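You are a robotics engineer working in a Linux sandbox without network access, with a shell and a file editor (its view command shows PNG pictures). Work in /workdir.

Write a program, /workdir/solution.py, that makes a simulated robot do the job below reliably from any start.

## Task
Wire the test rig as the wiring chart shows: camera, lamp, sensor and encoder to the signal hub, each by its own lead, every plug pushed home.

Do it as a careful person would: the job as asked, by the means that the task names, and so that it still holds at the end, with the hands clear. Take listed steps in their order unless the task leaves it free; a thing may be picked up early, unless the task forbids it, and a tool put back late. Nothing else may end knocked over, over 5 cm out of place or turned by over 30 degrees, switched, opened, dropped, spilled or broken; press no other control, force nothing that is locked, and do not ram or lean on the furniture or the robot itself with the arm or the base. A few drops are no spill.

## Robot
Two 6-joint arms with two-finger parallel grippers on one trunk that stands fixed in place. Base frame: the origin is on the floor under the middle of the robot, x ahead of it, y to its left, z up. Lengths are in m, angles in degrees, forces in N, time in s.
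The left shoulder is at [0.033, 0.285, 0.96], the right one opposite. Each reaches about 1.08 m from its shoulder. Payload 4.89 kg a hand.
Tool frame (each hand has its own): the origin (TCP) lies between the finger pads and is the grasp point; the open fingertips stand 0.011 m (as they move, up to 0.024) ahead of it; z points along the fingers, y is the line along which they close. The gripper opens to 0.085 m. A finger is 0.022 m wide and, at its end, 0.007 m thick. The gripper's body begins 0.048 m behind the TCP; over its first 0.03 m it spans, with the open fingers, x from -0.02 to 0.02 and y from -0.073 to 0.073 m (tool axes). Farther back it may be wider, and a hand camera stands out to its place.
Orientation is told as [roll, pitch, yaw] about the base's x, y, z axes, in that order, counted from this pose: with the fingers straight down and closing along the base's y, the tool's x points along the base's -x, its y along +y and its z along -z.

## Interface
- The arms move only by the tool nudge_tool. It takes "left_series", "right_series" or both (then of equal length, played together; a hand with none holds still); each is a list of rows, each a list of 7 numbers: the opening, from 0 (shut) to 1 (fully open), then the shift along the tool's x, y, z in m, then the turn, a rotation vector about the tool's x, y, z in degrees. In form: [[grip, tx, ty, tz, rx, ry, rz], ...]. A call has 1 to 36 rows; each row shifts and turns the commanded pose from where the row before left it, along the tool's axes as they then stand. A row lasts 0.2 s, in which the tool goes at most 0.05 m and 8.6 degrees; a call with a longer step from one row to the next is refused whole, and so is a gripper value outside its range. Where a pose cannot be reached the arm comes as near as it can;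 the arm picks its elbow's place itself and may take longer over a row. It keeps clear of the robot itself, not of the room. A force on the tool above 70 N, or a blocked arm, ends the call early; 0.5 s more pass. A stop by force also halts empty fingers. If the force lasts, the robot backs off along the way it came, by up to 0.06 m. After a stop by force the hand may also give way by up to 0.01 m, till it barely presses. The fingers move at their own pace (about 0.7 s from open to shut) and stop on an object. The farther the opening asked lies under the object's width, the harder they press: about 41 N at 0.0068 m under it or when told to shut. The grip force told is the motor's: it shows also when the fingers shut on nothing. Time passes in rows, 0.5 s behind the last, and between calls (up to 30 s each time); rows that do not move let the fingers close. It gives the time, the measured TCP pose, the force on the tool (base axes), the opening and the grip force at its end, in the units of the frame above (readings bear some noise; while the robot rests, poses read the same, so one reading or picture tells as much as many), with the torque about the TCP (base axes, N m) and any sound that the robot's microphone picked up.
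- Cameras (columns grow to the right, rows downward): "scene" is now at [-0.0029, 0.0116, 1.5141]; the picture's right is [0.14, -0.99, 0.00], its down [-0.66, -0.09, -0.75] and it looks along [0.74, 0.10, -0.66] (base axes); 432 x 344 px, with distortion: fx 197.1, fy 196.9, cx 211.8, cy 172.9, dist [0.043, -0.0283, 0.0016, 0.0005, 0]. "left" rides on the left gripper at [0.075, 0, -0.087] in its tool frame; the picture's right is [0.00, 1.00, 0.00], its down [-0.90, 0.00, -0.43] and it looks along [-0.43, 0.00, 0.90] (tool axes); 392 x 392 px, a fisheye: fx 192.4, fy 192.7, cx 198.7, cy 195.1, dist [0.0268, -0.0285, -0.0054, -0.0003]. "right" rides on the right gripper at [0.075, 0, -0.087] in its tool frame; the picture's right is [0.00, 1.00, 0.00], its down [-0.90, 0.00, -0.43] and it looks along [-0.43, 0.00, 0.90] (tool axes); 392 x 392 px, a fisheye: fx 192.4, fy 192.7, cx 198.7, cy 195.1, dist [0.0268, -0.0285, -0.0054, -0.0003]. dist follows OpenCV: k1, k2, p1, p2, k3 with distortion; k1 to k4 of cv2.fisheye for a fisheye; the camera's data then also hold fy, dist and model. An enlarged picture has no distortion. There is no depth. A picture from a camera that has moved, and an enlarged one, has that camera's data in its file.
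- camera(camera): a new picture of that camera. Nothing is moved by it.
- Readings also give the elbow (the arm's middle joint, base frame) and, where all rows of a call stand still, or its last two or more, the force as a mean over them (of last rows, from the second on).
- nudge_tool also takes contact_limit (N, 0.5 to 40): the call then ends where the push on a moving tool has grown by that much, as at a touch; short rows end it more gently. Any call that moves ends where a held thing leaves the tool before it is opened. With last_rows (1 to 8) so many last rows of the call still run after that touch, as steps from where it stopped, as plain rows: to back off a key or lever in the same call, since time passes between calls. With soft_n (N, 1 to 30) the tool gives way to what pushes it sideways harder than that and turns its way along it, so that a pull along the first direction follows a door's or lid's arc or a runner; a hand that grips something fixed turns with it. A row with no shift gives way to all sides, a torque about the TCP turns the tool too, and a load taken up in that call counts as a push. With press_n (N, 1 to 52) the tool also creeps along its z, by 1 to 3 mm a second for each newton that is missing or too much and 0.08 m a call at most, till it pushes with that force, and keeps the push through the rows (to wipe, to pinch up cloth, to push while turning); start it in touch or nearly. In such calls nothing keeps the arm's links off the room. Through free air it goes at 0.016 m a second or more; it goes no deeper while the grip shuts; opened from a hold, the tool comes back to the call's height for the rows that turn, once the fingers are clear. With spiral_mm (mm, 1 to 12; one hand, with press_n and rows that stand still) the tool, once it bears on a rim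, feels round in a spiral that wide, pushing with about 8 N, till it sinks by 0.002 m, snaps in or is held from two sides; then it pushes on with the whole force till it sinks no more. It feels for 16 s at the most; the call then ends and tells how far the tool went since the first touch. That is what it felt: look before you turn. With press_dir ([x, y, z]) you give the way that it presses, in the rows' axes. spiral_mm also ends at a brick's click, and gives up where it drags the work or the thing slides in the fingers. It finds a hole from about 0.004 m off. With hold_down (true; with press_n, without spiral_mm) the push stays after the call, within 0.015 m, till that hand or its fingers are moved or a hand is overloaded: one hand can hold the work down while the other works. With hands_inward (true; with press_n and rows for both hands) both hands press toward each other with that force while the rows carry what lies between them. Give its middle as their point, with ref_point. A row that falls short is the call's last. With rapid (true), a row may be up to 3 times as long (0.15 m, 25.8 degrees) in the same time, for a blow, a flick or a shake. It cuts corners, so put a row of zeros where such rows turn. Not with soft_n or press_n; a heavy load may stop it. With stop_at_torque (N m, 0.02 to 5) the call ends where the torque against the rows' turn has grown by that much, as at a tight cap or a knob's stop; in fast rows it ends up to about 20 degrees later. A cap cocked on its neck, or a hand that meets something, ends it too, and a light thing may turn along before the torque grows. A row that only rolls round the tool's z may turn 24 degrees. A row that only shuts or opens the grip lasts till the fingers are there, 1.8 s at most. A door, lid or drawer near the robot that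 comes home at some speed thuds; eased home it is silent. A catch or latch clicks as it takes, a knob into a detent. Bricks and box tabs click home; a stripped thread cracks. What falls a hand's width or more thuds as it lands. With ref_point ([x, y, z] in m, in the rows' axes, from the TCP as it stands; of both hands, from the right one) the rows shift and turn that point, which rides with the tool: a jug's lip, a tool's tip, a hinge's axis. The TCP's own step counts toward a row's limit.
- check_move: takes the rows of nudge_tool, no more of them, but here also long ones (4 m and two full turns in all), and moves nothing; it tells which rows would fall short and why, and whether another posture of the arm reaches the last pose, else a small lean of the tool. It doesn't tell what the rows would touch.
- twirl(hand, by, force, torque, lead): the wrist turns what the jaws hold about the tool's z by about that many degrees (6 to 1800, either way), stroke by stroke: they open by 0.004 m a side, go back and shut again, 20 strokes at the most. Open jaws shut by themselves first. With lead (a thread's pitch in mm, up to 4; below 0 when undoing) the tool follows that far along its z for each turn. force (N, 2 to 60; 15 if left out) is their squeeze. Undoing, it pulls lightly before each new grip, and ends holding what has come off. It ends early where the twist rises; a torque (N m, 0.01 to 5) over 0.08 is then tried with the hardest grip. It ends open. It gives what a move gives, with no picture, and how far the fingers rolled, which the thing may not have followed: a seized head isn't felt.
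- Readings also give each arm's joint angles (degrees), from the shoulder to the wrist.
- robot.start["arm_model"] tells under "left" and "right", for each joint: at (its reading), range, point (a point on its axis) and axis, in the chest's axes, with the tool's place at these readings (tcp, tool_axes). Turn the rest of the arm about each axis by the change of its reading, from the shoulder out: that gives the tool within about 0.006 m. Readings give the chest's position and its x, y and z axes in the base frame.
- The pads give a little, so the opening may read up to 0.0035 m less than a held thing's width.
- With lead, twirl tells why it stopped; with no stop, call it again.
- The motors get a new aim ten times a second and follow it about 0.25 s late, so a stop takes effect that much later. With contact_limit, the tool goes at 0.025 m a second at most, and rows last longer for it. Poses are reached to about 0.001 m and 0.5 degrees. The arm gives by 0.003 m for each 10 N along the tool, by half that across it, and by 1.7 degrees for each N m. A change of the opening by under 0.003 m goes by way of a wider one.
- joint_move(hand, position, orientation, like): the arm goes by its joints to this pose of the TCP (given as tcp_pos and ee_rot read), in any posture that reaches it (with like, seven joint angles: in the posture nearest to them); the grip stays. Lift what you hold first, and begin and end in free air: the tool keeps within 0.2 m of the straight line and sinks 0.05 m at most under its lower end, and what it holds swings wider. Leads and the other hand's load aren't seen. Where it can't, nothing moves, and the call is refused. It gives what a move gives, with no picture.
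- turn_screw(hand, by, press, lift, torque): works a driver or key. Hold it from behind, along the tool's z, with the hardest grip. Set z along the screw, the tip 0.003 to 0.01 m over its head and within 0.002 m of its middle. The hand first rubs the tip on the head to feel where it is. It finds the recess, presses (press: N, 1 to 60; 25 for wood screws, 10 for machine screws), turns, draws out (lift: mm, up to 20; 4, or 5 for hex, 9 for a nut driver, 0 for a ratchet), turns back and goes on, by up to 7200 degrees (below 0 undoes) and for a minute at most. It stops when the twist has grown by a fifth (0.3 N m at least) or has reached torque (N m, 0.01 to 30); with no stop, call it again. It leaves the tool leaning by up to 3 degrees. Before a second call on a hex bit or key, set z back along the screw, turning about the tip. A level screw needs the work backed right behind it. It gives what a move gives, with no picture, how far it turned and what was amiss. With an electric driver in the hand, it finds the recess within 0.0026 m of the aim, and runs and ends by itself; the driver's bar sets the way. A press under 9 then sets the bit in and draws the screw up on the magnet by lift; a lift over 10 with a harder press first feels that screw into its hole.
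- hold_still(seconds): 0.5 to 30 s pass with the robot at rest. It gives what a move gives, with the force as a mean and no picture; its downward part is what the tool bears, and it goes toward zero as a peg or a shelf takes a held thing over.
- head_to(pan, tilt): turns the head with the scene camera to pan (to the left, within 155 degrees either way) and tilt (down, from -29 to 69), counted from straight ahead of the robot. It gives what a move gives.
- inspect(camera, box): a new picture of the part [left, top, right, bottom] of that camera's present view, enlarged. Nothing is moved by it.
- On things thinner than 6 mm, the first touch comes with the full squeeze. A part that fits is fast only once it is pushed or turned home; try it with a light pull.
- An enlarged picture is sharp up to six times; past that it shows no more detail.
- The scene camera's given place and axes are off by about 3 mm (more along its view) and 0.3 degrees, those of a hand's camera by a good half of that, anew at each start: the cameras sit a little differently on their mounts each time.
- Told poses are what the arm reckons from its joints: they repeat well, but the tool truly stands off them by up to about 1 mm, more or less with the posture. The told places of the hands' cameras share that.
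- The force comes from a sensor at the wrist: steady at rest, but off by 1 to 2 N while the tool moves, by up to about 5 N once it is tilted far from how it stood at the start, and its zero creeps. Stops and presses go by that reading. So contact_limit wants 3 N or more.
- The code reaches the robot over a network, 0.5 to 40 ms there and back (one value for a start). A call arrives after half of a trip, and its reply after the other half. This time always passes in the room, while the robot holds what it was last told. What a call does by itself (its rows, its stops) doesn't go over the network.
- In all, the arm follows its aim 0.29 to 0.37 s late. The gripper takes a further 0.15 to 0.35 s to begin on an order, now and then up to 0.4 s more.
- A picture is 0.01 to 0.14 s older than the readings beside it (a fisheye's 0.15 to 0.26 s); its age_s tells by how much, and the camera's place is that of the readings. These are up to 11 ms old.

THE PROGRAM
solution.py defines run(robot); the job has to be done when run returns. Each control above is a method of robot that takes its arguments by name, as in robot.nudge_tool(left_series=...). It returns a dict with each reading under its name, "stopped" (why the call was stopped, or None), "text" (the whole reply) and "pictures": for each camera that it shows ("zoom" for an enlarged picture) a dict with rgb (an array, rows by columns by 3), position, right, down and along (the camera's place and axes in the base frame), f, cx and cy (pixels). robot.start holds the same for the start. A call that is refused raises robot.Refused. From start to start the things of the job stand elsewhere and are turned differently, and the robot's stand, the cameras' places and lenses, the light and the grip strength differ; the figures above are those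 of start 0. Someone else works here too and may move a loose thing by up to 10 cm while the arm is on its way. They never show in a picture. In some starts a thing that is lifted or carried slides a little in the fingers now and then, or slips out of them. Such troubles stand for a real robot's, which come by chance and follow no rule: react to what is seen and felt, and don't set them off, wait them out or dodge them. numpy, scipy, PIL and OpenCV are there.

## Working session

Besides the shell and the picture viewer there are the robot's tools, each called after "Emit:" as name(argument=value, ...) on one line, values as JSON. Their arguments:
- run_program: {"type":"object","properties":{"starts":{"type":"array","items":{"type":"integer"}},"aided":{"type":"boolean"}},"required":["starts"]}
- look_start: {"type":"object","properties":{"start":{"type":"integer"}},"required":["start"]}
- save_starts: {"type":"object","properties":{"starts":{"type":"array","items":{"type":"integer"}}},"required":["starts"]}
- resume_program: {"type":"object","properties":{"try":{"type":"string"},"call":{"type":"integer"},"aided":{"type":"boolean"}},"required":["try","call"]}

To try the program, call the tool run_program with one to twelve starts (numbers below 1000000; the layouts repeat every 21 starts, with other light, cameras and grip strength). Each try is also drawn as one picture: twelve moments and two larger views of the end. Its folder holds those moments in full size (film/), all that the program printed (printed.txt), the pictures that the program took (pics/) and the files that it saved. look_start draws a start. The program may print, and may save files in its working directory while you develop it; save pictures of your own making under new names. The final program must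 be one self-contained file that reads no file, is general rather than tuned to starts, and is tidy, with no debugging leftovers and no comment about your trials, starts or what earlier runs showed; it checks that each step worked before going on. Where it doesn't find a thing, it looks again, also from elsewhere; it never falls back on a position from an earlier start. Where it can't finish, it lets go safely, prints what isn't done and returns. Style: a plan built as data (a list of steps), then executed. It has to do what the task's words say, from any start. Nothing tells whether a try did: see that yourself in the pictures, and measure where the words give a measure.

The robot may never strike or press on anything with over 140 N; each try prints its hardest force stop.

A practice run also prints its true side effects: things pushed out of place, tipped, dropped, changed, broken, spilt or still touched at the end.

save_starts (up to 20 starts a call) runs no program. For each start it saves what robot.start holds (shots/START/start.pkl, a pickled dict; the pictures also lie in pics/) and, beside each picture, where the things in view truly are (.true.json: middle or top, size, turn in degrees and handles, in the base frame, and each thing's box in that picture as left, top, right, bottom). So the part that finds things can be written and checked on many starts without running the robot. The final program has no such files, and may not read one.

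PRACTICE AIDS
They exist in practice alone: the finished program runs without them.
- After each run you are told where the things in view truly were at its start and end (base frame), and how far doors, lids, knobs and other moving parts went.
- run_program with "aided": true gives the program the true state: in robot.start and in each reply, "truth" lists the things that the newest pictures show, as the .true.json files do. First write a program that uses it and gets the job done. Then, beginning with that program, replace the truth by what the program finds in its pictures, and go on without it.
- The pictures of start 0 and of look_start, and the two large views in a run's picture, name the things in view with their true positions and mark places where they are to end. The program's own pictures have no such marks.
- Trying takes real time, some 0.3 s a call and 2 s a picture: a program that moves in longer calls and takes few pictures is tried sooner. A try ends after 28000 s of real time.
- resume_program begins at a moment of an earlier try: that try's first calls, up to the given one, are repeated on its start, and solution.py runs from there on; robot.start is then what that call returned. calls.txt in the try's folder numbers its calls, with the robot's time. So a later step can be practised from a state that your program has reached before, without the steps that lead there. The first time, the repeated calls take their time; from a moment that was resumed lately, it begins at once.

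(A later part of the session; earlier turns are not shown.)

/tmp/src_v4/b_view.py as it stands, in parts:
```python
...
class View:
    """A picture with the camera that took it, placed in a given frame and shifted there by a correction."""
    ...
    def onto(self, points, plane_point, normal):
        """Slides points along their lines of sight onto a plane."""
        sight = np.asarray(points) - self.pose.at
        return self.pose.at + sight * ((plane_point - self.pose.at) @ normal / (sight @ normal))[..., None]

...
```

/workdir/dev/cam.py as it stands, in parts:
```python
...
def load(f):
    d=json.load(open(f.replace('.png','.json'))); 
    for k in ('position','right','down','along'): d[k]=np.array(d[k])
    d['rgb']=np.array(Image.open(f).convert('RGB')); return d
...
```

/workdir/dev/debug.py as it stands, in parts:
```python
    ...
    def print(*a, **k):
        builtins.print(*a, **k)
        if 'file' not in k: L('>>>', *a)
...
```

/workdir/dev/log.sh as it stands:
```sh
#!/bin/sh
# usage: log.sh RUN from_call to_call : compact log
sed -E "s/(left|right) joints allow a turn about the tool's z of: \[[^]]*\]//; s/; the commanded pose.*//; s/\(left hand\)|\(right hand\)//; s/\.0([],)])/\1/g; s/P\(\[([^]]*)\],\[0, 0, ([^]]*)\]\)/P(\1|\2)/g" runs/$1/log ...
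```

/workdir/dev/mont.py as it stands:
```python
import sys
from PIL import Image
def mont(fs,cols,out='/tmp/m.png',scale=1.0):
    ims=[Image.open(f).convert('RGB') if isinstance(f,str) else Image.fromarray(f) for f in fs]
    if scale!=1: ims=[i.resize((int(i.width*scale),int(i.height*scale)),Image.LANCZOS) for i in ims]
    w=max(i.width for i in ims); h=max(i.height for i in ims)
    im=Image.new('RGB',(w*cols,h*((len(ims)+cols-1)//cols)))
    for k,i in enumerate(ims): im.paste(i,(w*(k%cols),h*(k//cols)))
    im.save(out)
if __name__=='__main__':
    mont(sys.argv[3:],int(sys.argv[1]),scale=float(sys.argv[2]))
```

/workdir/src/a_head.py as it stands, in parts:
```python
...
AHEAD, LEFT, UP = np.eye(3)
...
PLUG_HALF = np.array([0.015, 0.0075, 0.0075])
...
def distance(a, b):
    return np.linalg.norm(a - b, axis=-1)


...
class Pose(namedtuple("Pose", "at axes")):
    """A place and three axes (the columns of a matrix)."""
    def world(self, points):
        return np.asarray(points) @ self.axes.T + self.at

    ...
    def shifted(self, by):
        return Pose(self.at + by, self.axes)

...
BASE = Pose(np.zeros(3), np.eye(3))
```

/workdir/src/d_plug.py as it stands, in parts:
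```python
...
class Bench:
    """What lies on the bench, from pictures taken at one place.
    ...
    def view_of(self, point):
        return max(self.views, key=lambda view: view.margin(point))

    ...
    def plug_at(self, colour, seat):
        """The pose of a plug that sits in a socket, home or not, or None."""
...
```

Emit:
run_program(starts=[24,47,69,91,113,135,158,180,205,228,231,256])

```text
start 24: the program ran to its end; ended at 397 s after 202 calls; force stops 0; side effects: none; picture: runs/026_start24/film.png
truly, at the start (base frame, m): blue lead middle [0.715, -0.139, 0.743]; blue plug middle [0.723, -0.007, 0.747], turned -150.0 degrees; blue plug middle [0.681, -0.031, 0.747], turned -150.0 degrees; yellow lead middle [0.764, -0.285, 0.743]; yellow plug middle [0.791, -0.159, 0.747], turned 179.0 degrees; yellow plug middle [0.743, -0.158, 0.747], turned 179.0 degrees; green lead middle [0.689, 0.199, 0.743]; green plug middle [0.725, 0.082, 0.747], turned 35.0 degrees; green plug middle [0.773, 0.095, 0.747], turned 27.0 degrees; red lead middle [0.606, 0.236, 0.742]; red plug middle [0.669, 0.125, 0.747], turned 40.0 degrees; red plug middle [0.706, 0.155, 0.747], turned 38.0 degrees; wash bowl middle [0.7, 0.62, 0.938], turned 180.0 degrees
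truly, at the end (base frame, m): blue lead middle [0.697, 0.206, 0.752]; blue plug middle [0.809, 0.09, 0.77], turned 90.0 degrees; blue plug middle [0.809, 0.274, 0.77], turned 91.0 degrees; yellow lead middle [0.69, 0.086, 0.754]; yellow plug middle [0.809, -0.01, 0.77], turned 90.0 degrees; yellow plug middle [0.809, 0.185, 0.771], turned 90.0 degrees; green lead middle [0.691, -0.054, 0.754]; green plug middle [0.809, -0.155, 0.77], turned 90.0 degrees; green plug middle [0.808, 0.04, 0.771], turned 90.0 degrees; red lead middle [0.69, -0.16, 0.758]; red plug middle [0.809, -0.245, 0.77], turned 90.0 degrees; red plug middle [0.809, -0.06, 0.77], turned 136.0 degrees; wash bowl middle [0.7, 0.62, 0.938], turned 180.0 degrees
all leads are connected as the chart shows

start 47: the program ran to its end; ended at 396 s after 225 calls; force stops 0; side effects: none; picture: runs/026_start47/film.png
truly, at the start (base frame, m): blue lead middle [0.676, -0.151, 0.743]; blue plug middle [0.714, -0.027, 0.747], turned 178.0 degrees; blue plug middle [0.666, -0.025, 0.747], turned 178.0 degrees; yellow lead middle [0.725, -0.258, 0.743]; yellow plug middle [0.765, -0.135, 0.747], turned 173.0 degrees; yellow plug middle [0.717, -0.129, 0.747], turned 173.0 degrees; green lead middle [0.787, 0.195, 0.743]; green plug middle [0.739, 0.083, 0.747], turned -24.0 degrees; green plug middle [0.783, 0.063, 0.747], turned -24.0 degrees; red lead middle [0.595, 0.251, 0.741]; red plug middle [0.651, 0.135, 0.747], turned 36.0 degrees; red plug middle [0.689, 0.163, 0.747], turned 36.0 degrees; wash bowl middle [0.7, 0.57, 0.938], turned 180.0 degrees
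truly, at the end (base frame, m): blue lead middle [0.69, 0.134, 0.755]; blue plug middle [0.809, 0.04, 0.77], turned 90.0 degrees; blue plug middle [0.809, 0.225, 0.77], turned 90.0 degrees; yellow lead middle [0.69, 0.034, 0.755]; yellow plug middle [0.809, -0.06, 0.77], turned 89.0 degrees; yellow plug middle [0.808, 0.135, 0.77], turned 91.0 degrees; green lead middle [0.691, -0.111, 0.752]; green plug middle [0.809, -0.205, 0.77], turned 90.0 degrees; green plug middle [0.809, -0.01, 0.77], turned 90.0 degrees; red lead middle [0.69, -0.199, 0.754]; red plug middle [0.809, -0.295, 0.77], turned 90.0 degrees; red plug middle [0.809, -0.11, 0.77], turned 90.0 degrees; wash bowl middle [0.7, 0.57, 0.938], turned 180.0 degrees
all leads are connected as the chart shows

start 69: the program ran to its end; ended at 391 s after 203 calls; force stops 0; side effects: none; picture: runs/026_start69/film.png
truly, at the start (base frame, m): blue lead middle [0.729, -0.122, 0.743]; blue plug middle [0.78, -0.002, 0.747], turned -166.0 degrees; blue plug middle [0.734, -0.014, 0.747], turned -166.0 degrees; yellow lead middle [0.789, -0.31, 0.743]; yellow plug middle [0.766, -0.18, 0.747], turned -147.0 degrees; yellow plug middle [0.726, -0.206, 0.747], turned -147.0 degrees; green lead middle [0.735, 0.205, 0.743]; green plug middle [0.734, 0.076, 0.747], turned 10.0 degrees; green plug middle [0.781, 0.084, 0.747], turned 10.0 degrees; red lead middle [0.631, 0.175, 0.743]; red plug middle [0.635, 0.046, 0.747], turned 13.0 degrees; red plug middle [0.682, 0.056, 0.747], turned 13.0 degrees; wash bowl middle [0.7, 0.57, 0.938], turned 180.0 degrees; measuring jug middle [0.9, 0.7, 0.972], turned 20.0 degrees
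truly, at the end (base frame, m): blue lead middle [0.694, 0.153, 0.753]; blue plug middle [0.809, 0.04, 0.77], turned 90.0 degrees; blue plug middle [0.809, 0.225, 0.77], turned 90.0 degrees; yellow lead middle [0.692, 0.046, 0.753]; yellow plug middle [0.809, -0.06, 0.77], turned 90.0 degrees; yellow plug middle [0.809, 0.135, 0.77], turned 90.0 degrees; green lead middle [0.69, -0.11, 0.754]; green plug middle [0.809, -0.205, 0.77], turned 90.0 degrees; green plug middle [0.809, -0.011, 0.77], turned 90.0 degrees; red lead middle [0.69, -0.196, 0.754]; red plug middle [0.809, -0.295, 0.77], turned 90.0 degrees; red plug middle [0.808, -0.11, 0.769], turned 90.0 degrees; wash bowl middle [0.7, 0.57, 0.938], turned 180.0 degrees
all leads are connected as the chart shows

start 91: the program ran to its end; ended at 432 s after 221 calls; force stops 0; side effects: none; picture: runs/026_start91/film.png
truly, at the start (base frame, m): blue lead middle [0.67, -0.04, 0.743]; blue plug middle [0.725, 0.077, 0.747], turned 166.0 degrees; blue plug middle [0.678, 0.089, 0.747], turned 166.0 degrees; yellow lead middle [0.736, -0.169, 0.743]; yellow plug middle [0.789, -0.052, 0.747], turned 166.0 degrees; yellow plug middle [0.743, -0.04, 0.747], turned 166.0 degrees; green lead middle [0.741, 0.291, 0.743]; green plug middle [0.738, 0.162, 0.747], turned 9.0 degrees; green plug middle [0.785, 0.17, 0.747], turned 9.0 degrees; red lead middle [0.632, 0.324, 0.743]; red plug middle [0.648, 0.197, 0.747], turned 18.0 degrees; red plug middle [0.694, 0.212, 0.747], turned 18.0 degrees; wash bowl middle [0.7, 0.67, 0.938], turned 180.0 degrees
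truly, at the end (base frame, m): blue lead middle [0.689, 0.235, 0.754]; blue plug middle [0.809, 0.14, 0.77], turned 90.0 degrees; blue plug middle [0.808, 0.325, 0.771], turned 90.0 degrees; yellow lead middle [0.691, 0.137, 0.754]; yellow plug middle [0.809, 0.04, 0.77], turned 90.0 degrees; yellow plug middle [0.809, 0.235, 0.77], turned 90.0 degrees; green lead middle [0.691, -0.005, 0.753]; green plug middle [0.809, -0.105, 0.77], turned 90.0 degrees; green plug middle [0.809, 0.09, 0.77], turned 90.0 degrees; red lead middle [0.689, -0.1, 0.755]; red plug middle [0.809, -0.195, 0.77], turned 90.0 degrees; red plug middle [0.809, -0.01, 0.77], turned 90.0 degrees; wash bowl middle [0.7, 0.67, 0.938], turned 180.0 degrees
all leads are connected as the chart shows

start 113: the program ran to its end; ended at 348 s after 184 calls; force stops 0; side effects: none; picture: runs/026_start113/film.png
truly, at the start (base frame, m): blue lead middle [0.633, -0.077, 0.743]; blue plug middle [0.704, 0.031, 0.747], turned 157.0 degrees; blue plug middle [0.66, 0.05, 0.747], turned 157.0 degrees; yellow lead middle [0.781, -0.082, 0.743]; yellow plug middle [0.801, 0.045, 0.747], turned -178.0 degrees; yellow plug middle [0.753, 0.044, 0.747], turned -178.0 degrees; green lead middle [0.751, 0.326, 0.743]; green plug middle [0.724, 0.2, 0.747], turned -2.0 degrees; green plug middle [0.772, 0.199, 0.747], turned -2.0 degrees; red lead middle [0.686, 0.25, 0.743]; red plug middle [0.659, 0.127, 0.747], turned -8.0 degrees; red plug middle [0.706, 0.121, 0.747], turned -8.0 degrees; wash bowl middle [0.7, 0.67, 0.938], turned 180.0 degrees
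truly, at the end (base frame, m): blue lead middle [0.689, 0.231, 0.753]; blue plug middle [0.809, 0.14, 0.769], turned 90.0 degrees; blue plug middle [0.809, 0.325, 0.77], turned 90.0 degrees; yellow lead middle [0.691, 0.136, 0.753]; yellow plug middle [0.809, 0.04, 0.77], turned 90.0 degrees; yellow plug middle [0.809, 0.235, 0.77], turned 90.0 degrees; green lead middle [0.691, -0.003, 0.753]; green plug middle [0.809, -0.105, 0.77], turned 90.0 degrees; green plug middle [0.809, 0.09, 0.771], turned 90.0 degrees; red lead middle [0.689, -0.1, 0.754]; red plug middle [0.809, -0.195, 0.77], turned 90.0 degrees; red plug middle [0.809, -0.01, 0.77], turned 90.0 degrees; wash bowl middle [0.7, 0.67, 0.938], turned 180.0 degrees
all leads are connected as the chart shows

start 135: the program ran to its end; ended at 530 s after 307 calls; force stops 0; side effects: none; picture: runs/026_start135/film.png
truly, at the start (base frame, m): blue lead middle [0.676, -0.124, 0.743]; blue plug middle [0.673, 0.005, 0.747], turned -167.0 degrees; blue plug middle [0.625, -0.005, 0.747], turned -167.0 degrees; yellow lead middle [0.738, -0.237, 0.744]; yellow plug middle [0.771, -0.111, 0.747], turned 176.0 degrees; yellow plug middle [0.714, -0.11, 0.75], turned 176.0 degrees; green lead middle [0.765, 0.208, 0.744]; green plug middle [0.736, 0.087, 0.747], turned -11.0 degrees; green plug middle [0.783, 0.078, 0.747], turned -11.0 degrees; red lead middle [0.744, 0.291, 0.743]; red plug middle [0.666, 0.188, 0.747], turned -27.0 degrees; red plug middle [0.709, 0.167, 0.747], turned -27.0 degrees; wash bowl middle [0.7, 0.62, 0.938], turned 180.0 degrees
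truly, at the end (base frame, m): blue lead middle [0.689, 0.181, 0.754]; blue plug middle [0.809, 0.09, 0.77], turned 90.0 degrees; blue plug middle [0.807, 0.275, 0.771], turned 90.0 degrees; yellow lead middle [0.691, 0.088, 0.754]; yellow plug middle [0.809, -0.01, 0.77], turned 90.0 degrees; yellow plug middle [0.809, 0.185, 0.77], turned 90.0 degrees; green lead middle [0.691, -0.065, 0.754]; green plug middle [0.808, -0.155, 0.771], turned 90.0 degrees; green plug middle [0.809, 0.04, 0.769], turned 90.0 degrees; red lead middle [0.691, -0.16, 0.754]; red plug middle [0.809, -0.245, 0.77], turned 90.0 degrees; red plug middle [0.809, -0.06, 0.77], turned 90.0 degrees; wash bowl middle [0.7, 0.62, 0.938], turned 180.0 degrees
setback: a lead lies over the green plug
setback: a lead lies over the green plug
all leads are connected as the chart shows

start 158: the program ran to its end; ended at 382 s after 202 calls; force stops 0; side effects: none; picture: runs/026_start158/film.png
truly, at the start (base frame, m): blue lead middle [0.711, -0.115, 0.744]; blue plug middle [0.701, 0.013, 0.747], turned -164.0 degrees; blue plug middle [0.655, 0.0, 0.747], turned -164.0 degrees; yellow lead middle [0.757, -0.185, 0.743]; yellow plug middle [0.784, -0.059, 0.747], turned 179.0 degrees; yellow plug middle [0.736, -0.058, 0.747], turned 179.0 degrees; green lead middle [0.749, 0.263, 0.743]; green plug middle [0.745, 0.134, 0.747], turned 9.0 degrees; green plug middle [0.793, 0.142, 0.747], turned 9.0 degrees; red lead middle [0.651, 0.298, 0.743]; red plug middle [0.622, 0.172, 0.747], turned -2.0 degrees; red plug middle [0.67, 0.17, 0.747], turned -2.0 degrees
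truly, at the end (base frame, m): blue lead middle [0.692, 0.169, 0.759]; blue plug middle [0.809, 0.089, 0.77], turned 91.0 degrees; blue plug middle [0.809, 0.274, 0.77], turned 91.0 degrees; yellow lead middle [0.69, 0.087, 0.755]; yellow plug middle [0.809, -0.01, 0.77], turned 90.0 degrees; yellow plug middle [0.809, 0.185, 0.77], turned 90.0 degrees; green lead middle [0.69, -0.055, 0.753]; green plug middle [0.808, -0.155, 0.77], turned 90.0 degrees; green plug middle [0.809, 0.04, 0.769], turned 90.0 degrees; red lead middle [0.689, -0.151, 0.755]; red plug middle [0.808, -0.245, 0.77], turned 90.0 degrees; red plug middle [0.808, -0.06, 0.771], turned 90.0 degrees; wash bowl middle [0.7, 0.62, 0.938], turned 180.0 degrees
all leads are connected as the chart shows

start 180: the program ran to its end; ended at 617 s after 321 calls; force stops 0; side effects: none; picture: runs/026_start180/film.png
truly, at the start (base frame, m): blue lead middle [0.733, -0.142, 0.743]; blue plug middle [0.749, -0.012, 0.747], turned -171.0 degrees; blue plug middle [0.702, -0.02, 0.747], turned -171.0 degrees; yellow lead middle [0.822, -0.209, 0.743]; yellow plug middle [0.816, -0.08, 0.747], turned -166.0 degrees; yellow plug middle [0.769, -0.091, 0.747], turned -166.0 degrees; green lead middle [0.829, 0.161, 0.744]; green plug middle [0.763, 0.058, 0.747], turned -33.0 degrees; green plug middle [0.803, 0.032, 0.747], turned -33.0 degrees; red lead middle [0.785, 0.242, 0.743]; red plug middle [0.687, 0.158, 0.747], turned -38.0 degrees; red plug middle [0.725, 0.128, 0.747], turned -38.0 degrees; wash bowl middle [0.75, 0.67, 0.938], turned 180.0 degrees
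truly, at the end (base frame, m): blue lead middle [0.742, 0.247, 0.761]; blue plug middle [0.859, 0.14, 0.77], turned 90.0 degrees; blue plug middle [0.859, 0.325, 0.771], turned 90.0 degrees; yellow lead middle [0.758, 0.131, 0.771]; yellow plug middle [0.859, 0.235, 0.77], turned 90.0 degrees; yellow plug middle [0.859, 0.04, 0.77], turned -132.0 degrees; green lead middle [0.744, -0.027, 0.754]; green plug middle [0.859, -0.105, 0.77], turned 90.0 degrees; green plug middle [0.859, 0.09, 0.77], turned 90.0 degrees; red lead middle [0.741, -0.107, 0.756]; red plug middle [0.859, -0.195, 0.77], turned 90.0 degrees; red plug middle [0.859, -0.01, 0.77], turned 90.0 degrees; wash bowl middle [0.75, 0.67, 0.938], turned 180.0 degrees
setback: a lead lies over the green plug
setback: a lead lies over the green plug
setback: a lead lies over the green plug
setback: the red plug is not where it was seen
setback: the red plug is not where it was seen
setback: the red plug is not where it was seen
all leads are connected as the chart shows

start 205: the program ran to its end; ended at 377 s after 201 calls; force stops 0; side effects: none; picture: runs/026_start205/film.png
truly, at the start (base frame, m): blue lead middle [0.697, -0.086, 0.743]; blue plug middle [0.771, 0.019, 0.747], turned 156.0 degrees; blue plug middle [0.727, 0.039, 0.747], turned 156.0 degrees; yellow lead middle [0.731, -0.221, 0.743]; yellow plug middle [0.759, -0.096, 0.747], turned 178.0 degrees; yellow plug middle [0.711, -0.094, 0.747], turned 178.0 degrees; green lead middle [0.738, 0.281, 0.743]; green plug middle [0.728, 0.153, 0.747], turned 6.0 degrees; green plug middle [0.776, 0.158, 0.747], turned 6.0 degrees; red lead middle [0.651, 0.25, 0.743]; red plug middle [0.62, 0.125, 0.747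], turned -3.0 degrees; red plug middle [0.668, 0.123, 0.747], turned -3.0 degrees
truly, at the end (base frame, m): blue lead middle [0.691, 0.174, 0.759]; blue plug middle [0.809, 0.09, 0.77], turned 90.0 degrees; blue plug middle [0.809, 0.275, 0.77], turned 90.0 degrees; yellow lead middle [0.69, 0.088, 0.755]; yellow plug middle [0.809, -0.01, 0.77], turned 89.0 degrees; yellow plug middle [0.809, 0.185, 0.77], turned 90.0 degrees; green lead middle [0.69, -0.055, 0.754]; green plug middle [0.809, -0.155, 0.77], turned 90.0 degrees; green plug middle [0.809, 0.04, 0.77], turned 90.0 degrees; red lead middle [0.689, -0.15, 0.754]; red plug middle [0.809, -0.245, 0.77], turned 90.0 degrees; red plug middle [0.808, -0.06, 0.771], turned 90.0 degrees; wash bowl middle [0.7, 0.62, 0.938], turned 180.0 degrees
all leads are connected as the chart shows

start 228: the program ran to its end; ended at 435 s after 222 calls; force stops 0; side effects: none; picture: runs/026_start228/film.png
truly, at the start (base frame, m): blue lead middle [0.608, -0.266, 0.743]; blue plug middle [0.679, -0.158, 0.747], turned 158.0 degrees; blue plug middle [0.634, -0.14, 0.747], turned 158.0 degrees; yellow lead middle [0.725, -0.356, 0.743]; yellow plug middle [0.773, -0.236, 0.747], turned 169.0 degrees; yellow plug middle [0.726, -0.227, 0.747], turned 169.0 degrees; green lead middle [0.712, 0.109, 0.743]; green plug middle [0.744, -0.019, 0.747], turned 34.0 degrees; green plug middle [0.784, 0.008, 0.747], turned 34.0 degrees; red lead middle [0.613, 0.165, 0.743]; red plug middle [0.651, 0.042, 0.747], turned 28.0 degrees; red plug middle [0.694, 0.065, 0.747], turned 28.0 degrees; wash bowl middle [0.7, 0.52, 0.938], turned 180.0 degrees
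truly, at the end (base frame, m): blue lead middle [0.689, 0.086, 0.755]; blue plug middle [0.809, -0.01, 0.77], turned 90.0 degrees; blue plug middle [0.808, 0.175, 0.771], turned 89.0 degrees; yellow lead middle [0.69, -0.012, 0.754]; yellow plug middle [0.809, -0.11, 0.77], turned 90.0 degrees; yellow plug middle [0.809, 0.085, 0.77], turned 90.0 degrees; green lead middle [0.691, -0.149, 0.754]; green plug middle [0.809, -0.255, 0.77], turned 90.0 degrees; green plug middle [0.809, -0.06, 0.77], turned 90.0 degrees; red lead middle [0.689, -0.249, 0.755]; red plug middle [0.809, -0.345, 0.77], turned 90.0 degrees; red plug middle [0.809, -0.16, 0.77], turned 90.0 degrees; wash bowl middle [0.7, 0.52, 0.938], turned 180.0 degrees
all leads are connected as the chart shows

start 231: the program ran to its end; ended at 553 s after 299 calls; force stops 0; side effects: none; picture: runs/026_start231/film.png
truly, at the start (base frame, m): blue lead middle [0.682, -0.098, 0.743]; blue plug middle [0.728, 0.022, 0.747], turned 170.0 degrees; blue plug middle [0.68, 0.031, 0.747], turned 170.0 degrees; yellow lead middle [0.745, -0.258, 0.743]; yellow plug middle [0.789, -0.137, 0.747], turned 171.0 degrees; yellow plug middle [0.742, -0.129, 0.747], turned 171.0 degrees; green lead middle [0.778, 0.22, 0.743]; green plug middle [0.75, 0.095, 0.747], turned -2.0 degrees; green plug middle [0.798, 0.093, 0.747], turned -2.0 degrees; red lead middle [0.665, 0.292, 0.743]; red plug middle [0.648, 0.164, 0.747], turned 3.0 degrees; red plug middle [0.696, 0.167, 0.747], turned 3.0 degrees; wash bowl middle [0.7, 0.62, 0.938], turned 180.0 degrees
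truly, at the end (base frame, m): blue lead middle [0.689, 0.186, 0.754]; blue plug middle [0.809, 0.09, 0.77], turned 90.0 degrees; blue plug middle [0.807, 0.275, 0.771], turned 89.0 degrees; yellow lead middle [0.69, 0.088, 0.753]; yellow plug middle [0.809, -0.01, 0.77], turned 90.0 degrees; yellow plug middle [0.809, 0.185, 0.769], turned 90.0 degrees; green lead middle [0.691, -0.059, 0.755]; green plug middle [0.809, -0.155, 0.77], turned 90.0 degrees; green plug middle [0.809, 0.04, 0.77], turned 90.0 degrees; red lead middle [0.689, -0.15, 0.755]; red plug middle [0.809, -0.245, 0.77], turned 90.0 degrees; red plug middle [0.809, -0.06, 0.771], turned 90.0 degrees; wash bowl middle [0.7, 0.62, 0.938], turned 180.0 degrees
setback: the fingers came down on something
setback: the fingers came down on something
setback: the fingers came down on something
all leads are connected as the chart shows

start 256: the program ran to its end; ended at 460 s after 238 calls; force stops 0; side effects: none; picture: runs/026_start256/film.png
truly, at the start (base frame, m): blue lead middle [0.619, -0.181, 0.743]; blue plug middle [0.681, -0.068, 0.747], turned 162.0 degrees; blue plug middle [0.635, -0.053, 0.747], turned 162.0 degrees; yellow lead middle [0.703, -0.226, 0.743]; yellow plug middle [0.776, -0.12, 0.747], turned 156.0 degrees; yellow plug middle [0.733, -0.101, 0.747], turned 156.0 degrees; green lead middle [0.724, 0.152, 0.743]; green plug middle [0.677, 0.03, 0.747], turned -2.0 degrees; green plug middle [0.725, 0.028, 0.747], turned -2.0 degrees; red lead middle [0.612, 0.254, 0.743]; red plug middle [0.633, 0.127, 0.747], turned 20.0 degrees; red plug middle [0.678, 0.144, 0.747], turned 20.0 degrees; wash bowl middle [0.7, 0.62, 0.938], turned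 180.0 degrees
truly, at the end (base frame, m): blue lead middle [0.69, 0.183, 0.754]; blue plug middle [0.809, 0.09, 0.77], turned 90.0 degrees; blue plug middle [0.809, 0.275, 0.77], turned 89.0 degrees; yellow lead middle [0.695, 0.106, 0.756]; yellow plug middle [0.809, -0.01, 0.77], turned 89.0 degrees; yellow plug middle [0.808, 0.186, 0.77], turned 88.0 degrees; green lead middle [0.691, -0.05, 0.754]; green plug middle [0.809, -0.155, 0.77], turned 90.0 degrees; green plug middle [0.809, 0.04, 0.77], turned 90.0 degrees; red lead middle [0.689, -0.149, 0.754]; red plug middle [0.809, -0.245, 0.77], turned 90.0 degrees; red plug middle [0.809, -0.06, 0.77], turned 90.0 degrees; wash bowl middle [0.7, 0.62, 0.938], turned 180.0 degrees
all leads are connected as the chart shows
```

```bash
cd /workdir && for s in 135 231 180 47 91 228 256; do dev/steps.sh 026_start$s; done; grep -c "pop" runs/026_*/log.txt; for s in 135 231; do grep "blue in" runs/026_start$s/log.txt | cut -c8-40 | tr '\n' ' '; echo; done
```

```text
026_start135
#28 blue plug l (-199,-19|100) c0.00 land(-152,34) plug>0
#49 blue plug l (-131,79|-44) c0.00 plug>2
#67 yellow plug l (-110,-124|84) c0.20 t10 land(-110,-21) plug>1
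#88 yellow plug l (-125,1|-36) c0.00 plug>4
#106 green plug r (-89,70|-100) c0.70 t0 !setback: a lead lies over the green plug
#116 green plug r (-89,70|-100) c2.70 t0 !setback: a lead lies over the green plug
#126 green cable l (-74,279|17) c0.37 land(-133,-75)
#145 green plug l (-143,-77|76) c0.00 land(-110,-166) plug>3
#166 green plug l (-16,24|0) c0.00 seat>3
#180 green plug l (-15,25|0) c0.00 seat>3
#194 green plug r (-110,-135|-36) c0.00 plug>6
#212 red plug r (-159,171|-116) c0.40 t0 land(-111,-81) plug>7
#233 red plug r (-17,-259|0) c0.00 seat>7
#247 red plug r (-16,-259|0) c0.00 seat>7
#261 red plug r (-16,-259|0) c0.00 seat>7
#275 red plug r (-15,-259|0) c0.00 seat>7
#289 red plug l (-127,-111|-20) c0.00 plug>5 !all leads are connected as the chart shows
026_start231
#28 blue plug l (-144,17|76) c0.00 land(-135,45) plug>0
#49 blue plug l (-147,60|-52) c0.00 plug>2
#67 yellow plug r (-83,-142|84) c0.33 land(-110,-21) plug>1
#88 yellow plug l (-16,170|0) c0.00 seat>1
#102 yellow plug l (-16,170|0) c0.00 seat>1
#116 yellow plug l (-118,-33|-44) c0.00 plug>4
#134 green cable l (-50,293|1) c0.13 land(-133,-75)
#152 green plug l (-121,-69|92) c0.70 !fingers came down on something
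#163 green plug l (-122,-70|92) c2.70 t0 !fingers came down on something
#174 green plug l (-121,-70|92) c4.70 !fingers came down on something
#185 green cable r (-134,-295|138) c0.36 land(-121,-240)
#203 green plug l (-84,-210|-76) c0.00 land(-111,-153) plug>3
#224 green plug r (-122,-120|-36) c0.00 plug>6
#242 red cable l (-178,353|7) c0.01 land(-133,-300)
#260 red plug r (-104,-292|-84) c0.00 land(-114,-215) plug>5
#281 red plug r (-126,-222|-36) c0.00 plug>7 !all leads are connected as the chart shows
026_start180
#28 blue plug l (-125,-75|100) c0.04 land(-123,278) plug>2
#49 blue plug l (-137,255|44) c0.00 plug>0
#67 yellow plug l (-105,-155|108) c0.40 t0 land(-150,-68) plug>1
#88 yellow plug l (-144,-66|-60) c0.00 plug>4
#106 green plug l (-71,-33|-124) c0.20 t10 !setback: a lead lies over the green plug
#116 green plug l (-71,-33|-124) c2.20 t10 !setback: a lead lies over the green plug
#126 green plug l (-71,-33|-124) c4.20 t10 !setback: a lead lies over the green plug
#136 green cable l (-66,123|-96) c2.18 [pop] land(-157,-75) PULL
#155 yellow plug l (-15,-23|0) c0.00 PULL [pop] land(-112,4) plug>1
#176 yellow plug l (-212,66|-52) c0.00 plug>4
#194 green plug l (-171,-114|84) c0.00 land(-110,-166) plug>3
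#215 green plug r (-132,-156|-36) c0.00 plug>6
#233 red plug l (-148,64|-124) c0.70 !red plug is not where it was seen
#243 red plug l (-148,64|-124) c2.70 !red plug is not where it was seen
#253 red plug l (-148,64|-124) c4.70 !red plug is not where it was seen
#263 red cable l (-104,224|-138) c2.42 land(-85,-75)
#282 red plug r (-113,-152|60) c0.00 land(-110,-266) plug>5
#303 red plug r (-105,-245|-4) c0.00 plug>7 !all leads are connected as the chart shows
026_start47
#28 blue plug l (-158,12|84) c0.00 land(-123,57) plug>0
#49 blue plug l (-133,83|-36) c0.00 plug>2
#67 yellow plug r (-108,-92|84) c0.00 land(-110,-21) plug>1
#88 yellow plug l (-125,-25|-44) c0.00 plug>4
#106 green plug r (-86,117|-116) c0.35 t10 land(-116,-68) plug>6
#127 green plug r (-16,-169|0) c0.00 seat>6
#141 green plug r (-16,-169|0) c0.00 seat>6
#155 green plug l (-112,-63|-4) c0.00 plug>3
#173 green plug r (-15,-169|0) c0.00 seat>6
#187 red plug r (-133,197|-52) c0.00 land(-110,-266) plug>5
#207 red plug r (-178,-146|28) c0.70 plug>7 !all leads are connected as the chart shows
026_start91
#28 blue plug l (-146,25|76) c0.00 land(-135,45) plug>0
#49 blue plug l (-163,63|-52) c0.00 plug>2
#67 yellow plug l (-81,-102|76) c0.00 land(-110,-21) plug>1
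#88 yellow plug l (-132,2|-44) c0.00 plug>4
#106 green cable l (-97,313|-2) c0.13 land(-133,-90)
#124 green plug l (-169,-106|92) c0.00 land(-123,-177) plug>3
#145 green plug l (-99,-146|-28) c0.00 plug>6
#163 red cable l (-217,344|4) c0.19 land(-133,-315)
#182 red plug l (-87,-298|-84) c0.00 land(-113,-228) plug>5
#203 red plug r (-112,-211|-28) c0.00 plug>7 !all leads are connected as the chart shows
026_start228
#28 blue plug l (-189,-54|68) c0.00 land(-150,21) plug>0
#49 blue plug l (-185,45|-68) c0.00 plug>2
#67 yellow plug r (-98,-140|76) c0.00 land(-110,-21) plug>1
#88 yellow plug l (-109,-28|-36) c0.00 plug>4
#106 green cable l (-153,271|34) c0.04 land(-133,-75)
#125 green plug r (-128,-81|92) c0.00 land(-110,-166) plug>3
#146 green plug r (-88,-156|-28) c0.00 plug>6
#164 red cable r (-226,329|-10) c0.90 land(-145,-315)
#183 red plug r (-100,-259|-84) c0.00 land(-112,-240) plug>5
#204 red plug r (-145,-221|-44) c0.00 plug>7 !all leads are connected as the chart shows
026_start256
#28 blue plug l (-142,-82|68) c0.00 land(-123,277) plug>2
#49 blue plug l (-119,269|36) c0.00 plug>0
#67 yellow plug l (-91,-114|68) c0.04 land(-120,-58) plug>1
#88 yellow plug l (-143,-27|-52) c0.00 plug>4
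#106 green cable l (-79,222|-11) c0.37 land(-133,-75)
#124 red cable l (-230,325|-9) c0.45 land(-97,165)
#142 green plug l (-162,-101|100) c0.00 land(-110,-166) plug>3
#163 green plug r (-109,-132|-28) c0.00 plug>6
#181 red cable l (-153,366|1) c0.19 land(-133,-285)
#199 red plug l (-113,-266|-84) c0.00 land(-115,-202) plug>5
#220 red plug r (-119,-184|-28) c0.00 plug>7 !all leads are connected as the chart shows
runs/026_start113/log.txt:0
runs/026_start135/log.txt:0
runs/026_start158/log.txt:0
runs/026_start180/log.txt:2
runs/026_start205/log.txt:0
runs/026_start228/log.txt:0
runs/026_start231/log.txt:0
runs/026_start24/log.txt:0
runs/026_start256/log.txt:0
runs/026_start47/log.txt:0
runs/026_start69/log.txt:0
runs/026_start91/log.txt:0
blue in {} loose [(-152, -10, 100 blue in {0: -0.1} loose [(-132, 7 blue in {2: 0.0, 0: -0.1} loose [ blue in {2: -0.0, 0: -0.1} loose  blue in {2: -0.0, 0: -0.1} loose  blue in {2: -0.0, 0: -0.0} loose  blue in {2: 0.0, 0: -0.0} loose [ blue in {2: 0.1, 0: -0.4} loose [ blue in {2: -0.0, 0: -0.7} loose  blue in {2: -0.0, 0: -0.5} loose  blue in {2: -0.0, 0: -0.5} loose  blue in {2: 0.0, 0: -0.5} loose [ blue in {2: 0.0, 0: -0.5} loose [ blue in {2: 0.0, 0: -0.6} loose [ blue in {2: 0.0, 0: -0.5} loose [ blue in {2: 0.1, 0: -0.7} loose [ blue in {2: -0.1, 0: -0.7} loose  blue in {2: -0.0, 0: -0.7} loose  
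blue in {} loose [(-144, 17, 76), blue in {0: -0.0} loose [(-147, 6 blue in {2: 0.3, 0: -0.0} loose [ blue in {2: 0.3, 0: -0.1} loose [ blue in {2: 0.3, 0: -0.0} loose [ blue in {2: 0.4, 0: 0.0} loose [] blue in {2: 0.3, 0: -0.0} loose [ blue in {2: 0.3, 0: -0.3} loose [ blue in {2: 0.3, 0: -0.3} loose [ blue in {2: 0.3, 0: -0.3} loose [ blue in {2: 0.2, 0: -0.3} loose [ blue in {2: 0.3, 0: -0.3} loose [ blue in {2: 0.3, 0: -0.3} loose [ blue in {2: 0.2, 0: -0.2} loose [ blue in {2: 0.2, 0: -0.1} loose [ blue in {2: 0.2, 0: -0.1} loose [ blue in {2: 0.2, 0: -0.1} loose [ 
```

```bash
cd /workdir && ls runs/026_start135 | grep -v "^fit\|^map\|^stock" | tr '\n' ' '; cat dev/t_plan.py | head -30; cat > dev/t_shift.py <<'E'
"""how far seated plugs shift in the head's pictures since they were last pushed"""
import sys; A=sys.argv[1:]; sys.argv=['x']
exec(open('/workdir/dev/t_plan.py').read().split("if __name__")[0])
import re
for d in sorted(sum([glob.glob(f'/workdir/runs/{a}*') for a in A],[])):
    log=open(d+'/log.txt').read()
    pushes=[(int(m[1]),int(m[2])) for m in re.finditer(r'#(\d+) t=\S+ (?:plug_in|seat_plug) .*(\d)\n',log)]
    ref={}; last={}; out=[]
    for f in sorted(glob.glob(d+'/stock*.pkl')):
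        n=int(f[-7:-4]); D=pickle.load(open(f,'rb'))
        views=[View(p,Pose(*D['frame'])) for p in D['pictures']]
        if views[0].size[0]==views[0].size[1]: continue
        b=Bench.__new__(Bench); b.views=views
        for s,c in zip(range(8),'blue yellow blue green yellow red green red'.split()):
            p=[k for k,t in pushes if t==s and k<n]
            if not p: continue
            seat=BASE.shifted(D['sockets'][s]-PLUG_HALF[0]*AHEAD)
            fit=b.plug_at(c,seat)
            if fit is None: continue
            v=b.view_of(seat.at)
            ends=v.onto(fit.world(np.outer((0.015,-0.015),AHEAD)),seat.at,UP)
            if (s,p[-1]) not in ref: ref[s,p[-1]]=ends
            sh=1000*distance(ends,ref[s,p[-1]])
            if abs(sh.max()-last.get((s,p[-1]),0))>0.15: out.append(f"{s}@{n}:{sh[0]:.1f}/{sh[1]:.1f}"); last[s,p[-1]]=sh.max()
    print(d[14:],*out,flush=True)
E
(python3 dev/t_shift.py 024 026_start2 > /tmp/a.txt &  python3 dev/t_shift.py 026_start1 026_start4 026_start6 026_start9 > /tmp/b.txt; wait); cat /tmp/a.txt /tmp/b.txt
```

```text
calls.txt film film.png log.txt pics printed.txt solution.py start.pkl """usage: t_plan.py RUN N colour : replans from a saved survey"""
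import sys,glob,time,json,pickle,os; sys.path.insert(0,'/workdir/dev')
from cam import load; from mont import mont
os.chdir('/tmp')
exec(open('/workdir/solution.py').read())
class R:
    class Refused(Exception): pass
def restore(run,n):
    D='/workdir/runs/'+run
    r=R(); r.start=pickle.load(open(D+'/start.pkl','rb')); job=Job(r); _J['n']=n
    d=pickle.load(open(f'{D}/stock{n:03d}.pkl','rb'))
    if 'pictures' not in d:
        ins=[int(l.split()[0]) for l in open(D+'/calls.txt') if 'inspect' in l]; k=ins.index(n)
        d['pictures']=[load(f) for f in sorted(glob.glob(D+'/pics/*_zoom.png'))[k-2:k+1]]
    _J['pics']=d['pictures']
    rig=job.rig=Rig.__new__(Rig); rig.frame=Pose(*d['frame']); rig.sockets=d['sockets']; rig.ports=[2,3,4,5]; rig.devices=[0,1,6,7]
    job.links=[Link('blue',0,2),Link('yellow',1,4),Link('green',6,3),Link('red',7,5)]
    for a in job.arms: a.frame=Pose(*d['arms'][a.name][0]); a.floor=d['arms'][a.name][1]
    rig.front = d.get('front', -0.237)
    for l in job.links: job.failed[l] = d.get('failed', {}).get(l.colour, []); job.landed[l] = d.get('landed', {}).get(l.colour, [])
    job.bench=Bench([View(p,rig.frame) for p in d['pictures']],rig,job.links)
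    return job
if __name__=='__main__':
  A=sys.argv[1:]
  for run,n,c in zip(A[::3],A[1::3],A[2::3]):
    job=restore(run,int(n)); l=[l for l in job.links if l.colour==c][0]
    print(run,n,c,_f(job.bench.loose[l]),list(job.bench.plugged[l]))
    t=time.time()
    for cost,hold,plan in job.plans(l):
        print('  ',round(cost,2),_f(hold),[x[0].__name__ for x in plan][1],*[_f(x[-1]) for x in plan if x[0].__name__ in('plug_in','append')],round(time.time()-t,1))
024_start1 0@88:0.2/0.2 2@106:0.2/0.1 0@125:1.8/1.8 0@146:1.6/1.5 1@146:0.3/0.3 4@146:0.2/0.2 3@164:0.2/0.2 6@178:0.2/0.2 3@217:0.3/0.4 5@217:0.1/0.2
024_start13 0@124:0.6/0.5 1@124:0.2/0.3 2@124:0.2/0.2 4@124:0.1/0.2 3@183:0.1/0.2 4@183:0.3/0.5 6@183:0.2/0.1 7@201:0.2/0.2
024_start14 2@88:0.2/0.2 0@106:0.2/0.1 1@106:0.3/0.3 1@124:0.1/0.1 4@124:0.3/0.3 1@184:0.2/0.3 3@184:0.4/0.3 6@184:0.3/0.2 4@202:0.5/0.5
024_start17 2@67:0.3/0.3 0@106:0.1/0.2 0@125:3.1/3.1 2@125:1.3/2.2 3@191:0.2/0.0 0@212:0.2/0.2 1@212:0.2/0.5 2@212:0.2/0.2 4@212:0.2/0.2 6@212:0.1/0.2 4@230:0.1/0.1 5@230:0.2/0.1
024_start2 0@180:0.4/1.0 1@180:0.2/0.1 2@180:0.2/0.2 4@180:0.2/0.1 0@239:0.2/0.7 3@257:0.1/0.2 6@257:0.2/0.1
024_start4 0@88:0.3/0.3 2@88:0.2/0.2 2@164:0.4/0.4 6@164:0.4/0.3 2@184:0.3/0.6 6@184:0.6/0.4 0@197:1.7/1.8 3@197:0.1/0.2 4@197:0.2/0.1 6@197:0.3/0.3 0@215:2.9/3.4 0@236:2.7/3.3 1@268:0.2/0.2 5@268:0.2/0.2
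026_start205 2@87:0.2/0.2 1@126:0.5/0.6 4@126:0.0/0.8 0@162:0.2/0.4 6@162:0.2/0.2 1@201:0.4/0.5
026_start228 2@88:0.2/0.0 0@125:0.8/0.8 3@183:0.1/0.2 6@183:0.1/0.2 4@204:0.2/0.1 0@222:0.5/1.1 5@222:0.2/0.2 6@222:0.3/0.4
026_start231 0@88:0.2/0.1 0@152:0.5/0.3 1@203:0.2/0.0 2@224:0.2/0.1 3@242:0.1/0.2 0@260:0.5/1.1
026_start24 0@67:0.1/0.2 1@106:0.2/0.2 0@127:0.2/0.3 4@145:0.1/0.2 0@163:0.4/1.0 1@163:0.9/1.2 2@163:0.1/0.2 3@163:0.1/0.2 0@202:0.3/0.9
026_start256 2@88:0.2/0.1 0@124:0.1/0.5 1@142:0.4/1.1 4@142:0.2/0.1 1@181:0.5/0.9 2@181:0.3/0.3 3@181:0.1/0.3 1@199:0.4/1.2 4@199:0.0/0.5 5@238:0.2/0.2
026_start113 0@106:0.2/0.1 2@106:0.2/0.2 1@127:0.3/0.4 3@166:0.1/0.2 6@166:0.2/0.2
026_start135 0@116:0.1/0.2 1@126:0.2/0.2 0@145:0.5/0.3 4@145:0.2/0.2 0@166:0.7/0.4 2@166:0.2/0.2 4@180:0.0/0.0 0@194:0.6/0.4 3@212:0.2/0.1 4@212:0.2/0.1 0@289:0.8/0.5 1@307:0.3/0.4 6@307:0.1/0.2
026_start158 0@67:0.2/0.2 2@106:0.2/0.2 0@127:0.4/0.7 1@127:0.2/0.2 2@127:0.4/0.6 4@127:0.3/0.3 2@145:0.2/0.4 6@163:0.2/0.4
026_start180 2@67:0.2/0.1 0@88:0.2/0.2 1@106:0.3/0.2 0@116:0.3/0.3 1@116:0.1/0.1 4@116:0.2/0.2 0@126:0.2/0.2 4@155:0.9/2.2 1@194:0.2/0.3 3@233:0.2/0.2 4@243:0.2/0.2 1@263:0.1/0.1 3@263:0.0/0.0 0@282:0.4/0.8 1@282:0.3/0.3 4@282:0.0/0.0 6@303:0.2/0.2 3@321:0.2/0.3 5@321:0.2/0.2
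026_start47 0@127:0.2/0.3 1@127:0.6/0.8 2@127:0.2/0.3 4@127:0.3/1.1 0@173:0.1/0.2 1@207:0.9/1.1 2@207:0.1/0.1 3@207:0.3/0.3
026_start69 0@88:0.2/0.2 2@88:0.3/0.2 1@106:0.2/0.1 2@106:0.1/0.1 2@146:0.3/0.3 4@146:0.2/0.2 0@164:0.0/0.1 0@185:0.3/0.3 3@185:0.0/0.2 6@185:0.1/0.2 2@203:0.1/0.1 5@203:0.2/0.2
026_start91 0@67:0.1/0.2 0@124:0.3/0.5 4@124:0.2/0.3 1@145:0.2/0.2 2@163:0.2/0.1 6@203:0.2/0.2 5@221:0.2/0.2
```

```bash
cd /workdir && dev/log.sh 026_start231 152 158 | cut -c1-170; dev/log.sh 026_start180 233 237| cut -c1-170; R=runs/026_start; python3 dev/mont.py 3 0.55 ${R}231/map134.png ${R}231/map152.png ${R}231/map203.png ${R}180/map106.png ${R}180/map155.png ${R}180/map176.png ${R}180/map233.png ${R}180/map282.png ${R}180/map321.png ${R}135/map106.png ${R}256/map124.png ${R}256/map142.png; cp /tmp/m.png /tmp/m1.png; python3 dev/t_grips.py 026; python3 - <<'P'
from PIL import Image
a=Image.open('/tmp/m1.png');b=Image.open('/tmp/m.png')
c=Image.new('RGB',(max(a.width,b.width),a.height+b.height));c.paste(a,(0,0));c.paste(b,(0,a.height));c.save('/tmp/m.png')
P
```

```text
#152 stock front -0.237
       green in {} loose [(-122, -70, 92)]
       red in {} loose [(-128, 151, -84), (-171, 131, -84)]
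      option 0.70 left lift_plug
#152 t=270.4 grip_plug green Hold(c=0.70 left P(-121.9, -69.9, 7.5|92) t=20)
      #154 fit P([-123.2, -67.5, 6.4],[0.3, -0.3, 88.5]) d=P([2.4, 1.2, -1.1],[0.3, -0.3, -3.5]) fill 1.00 cov 0.00 m 0.070
      #155 left S([-123.3, -78.5, 41.9],88.5,20.4) F[-0.3, 0.3, 1.1] gap 0.0249 stopped in row 9 : LIMIT
>>> setback: the fingers came down on something
#233 stock front -0.236
       red in {} loose [(-148, 64, -124), (-179, 136, -124)]
#233 t=441.1 connect red
      option 0.71 left lift_plug
#233 t=441.1 grip_plug red Hold(c=0.70 left P(-148.3, 64, 7.5|-124) t=20)
      #235 fit P([-146.6, 64.6, 7.1],[0.2, -0.3, -123.1]) d=P([-1.4, 1.1, -0.4],[0.2, -0.3, 0.9]) fill 0.57 cov 0.43 m 0.067
>>> setback: the red plug is not where it was seen
22
```

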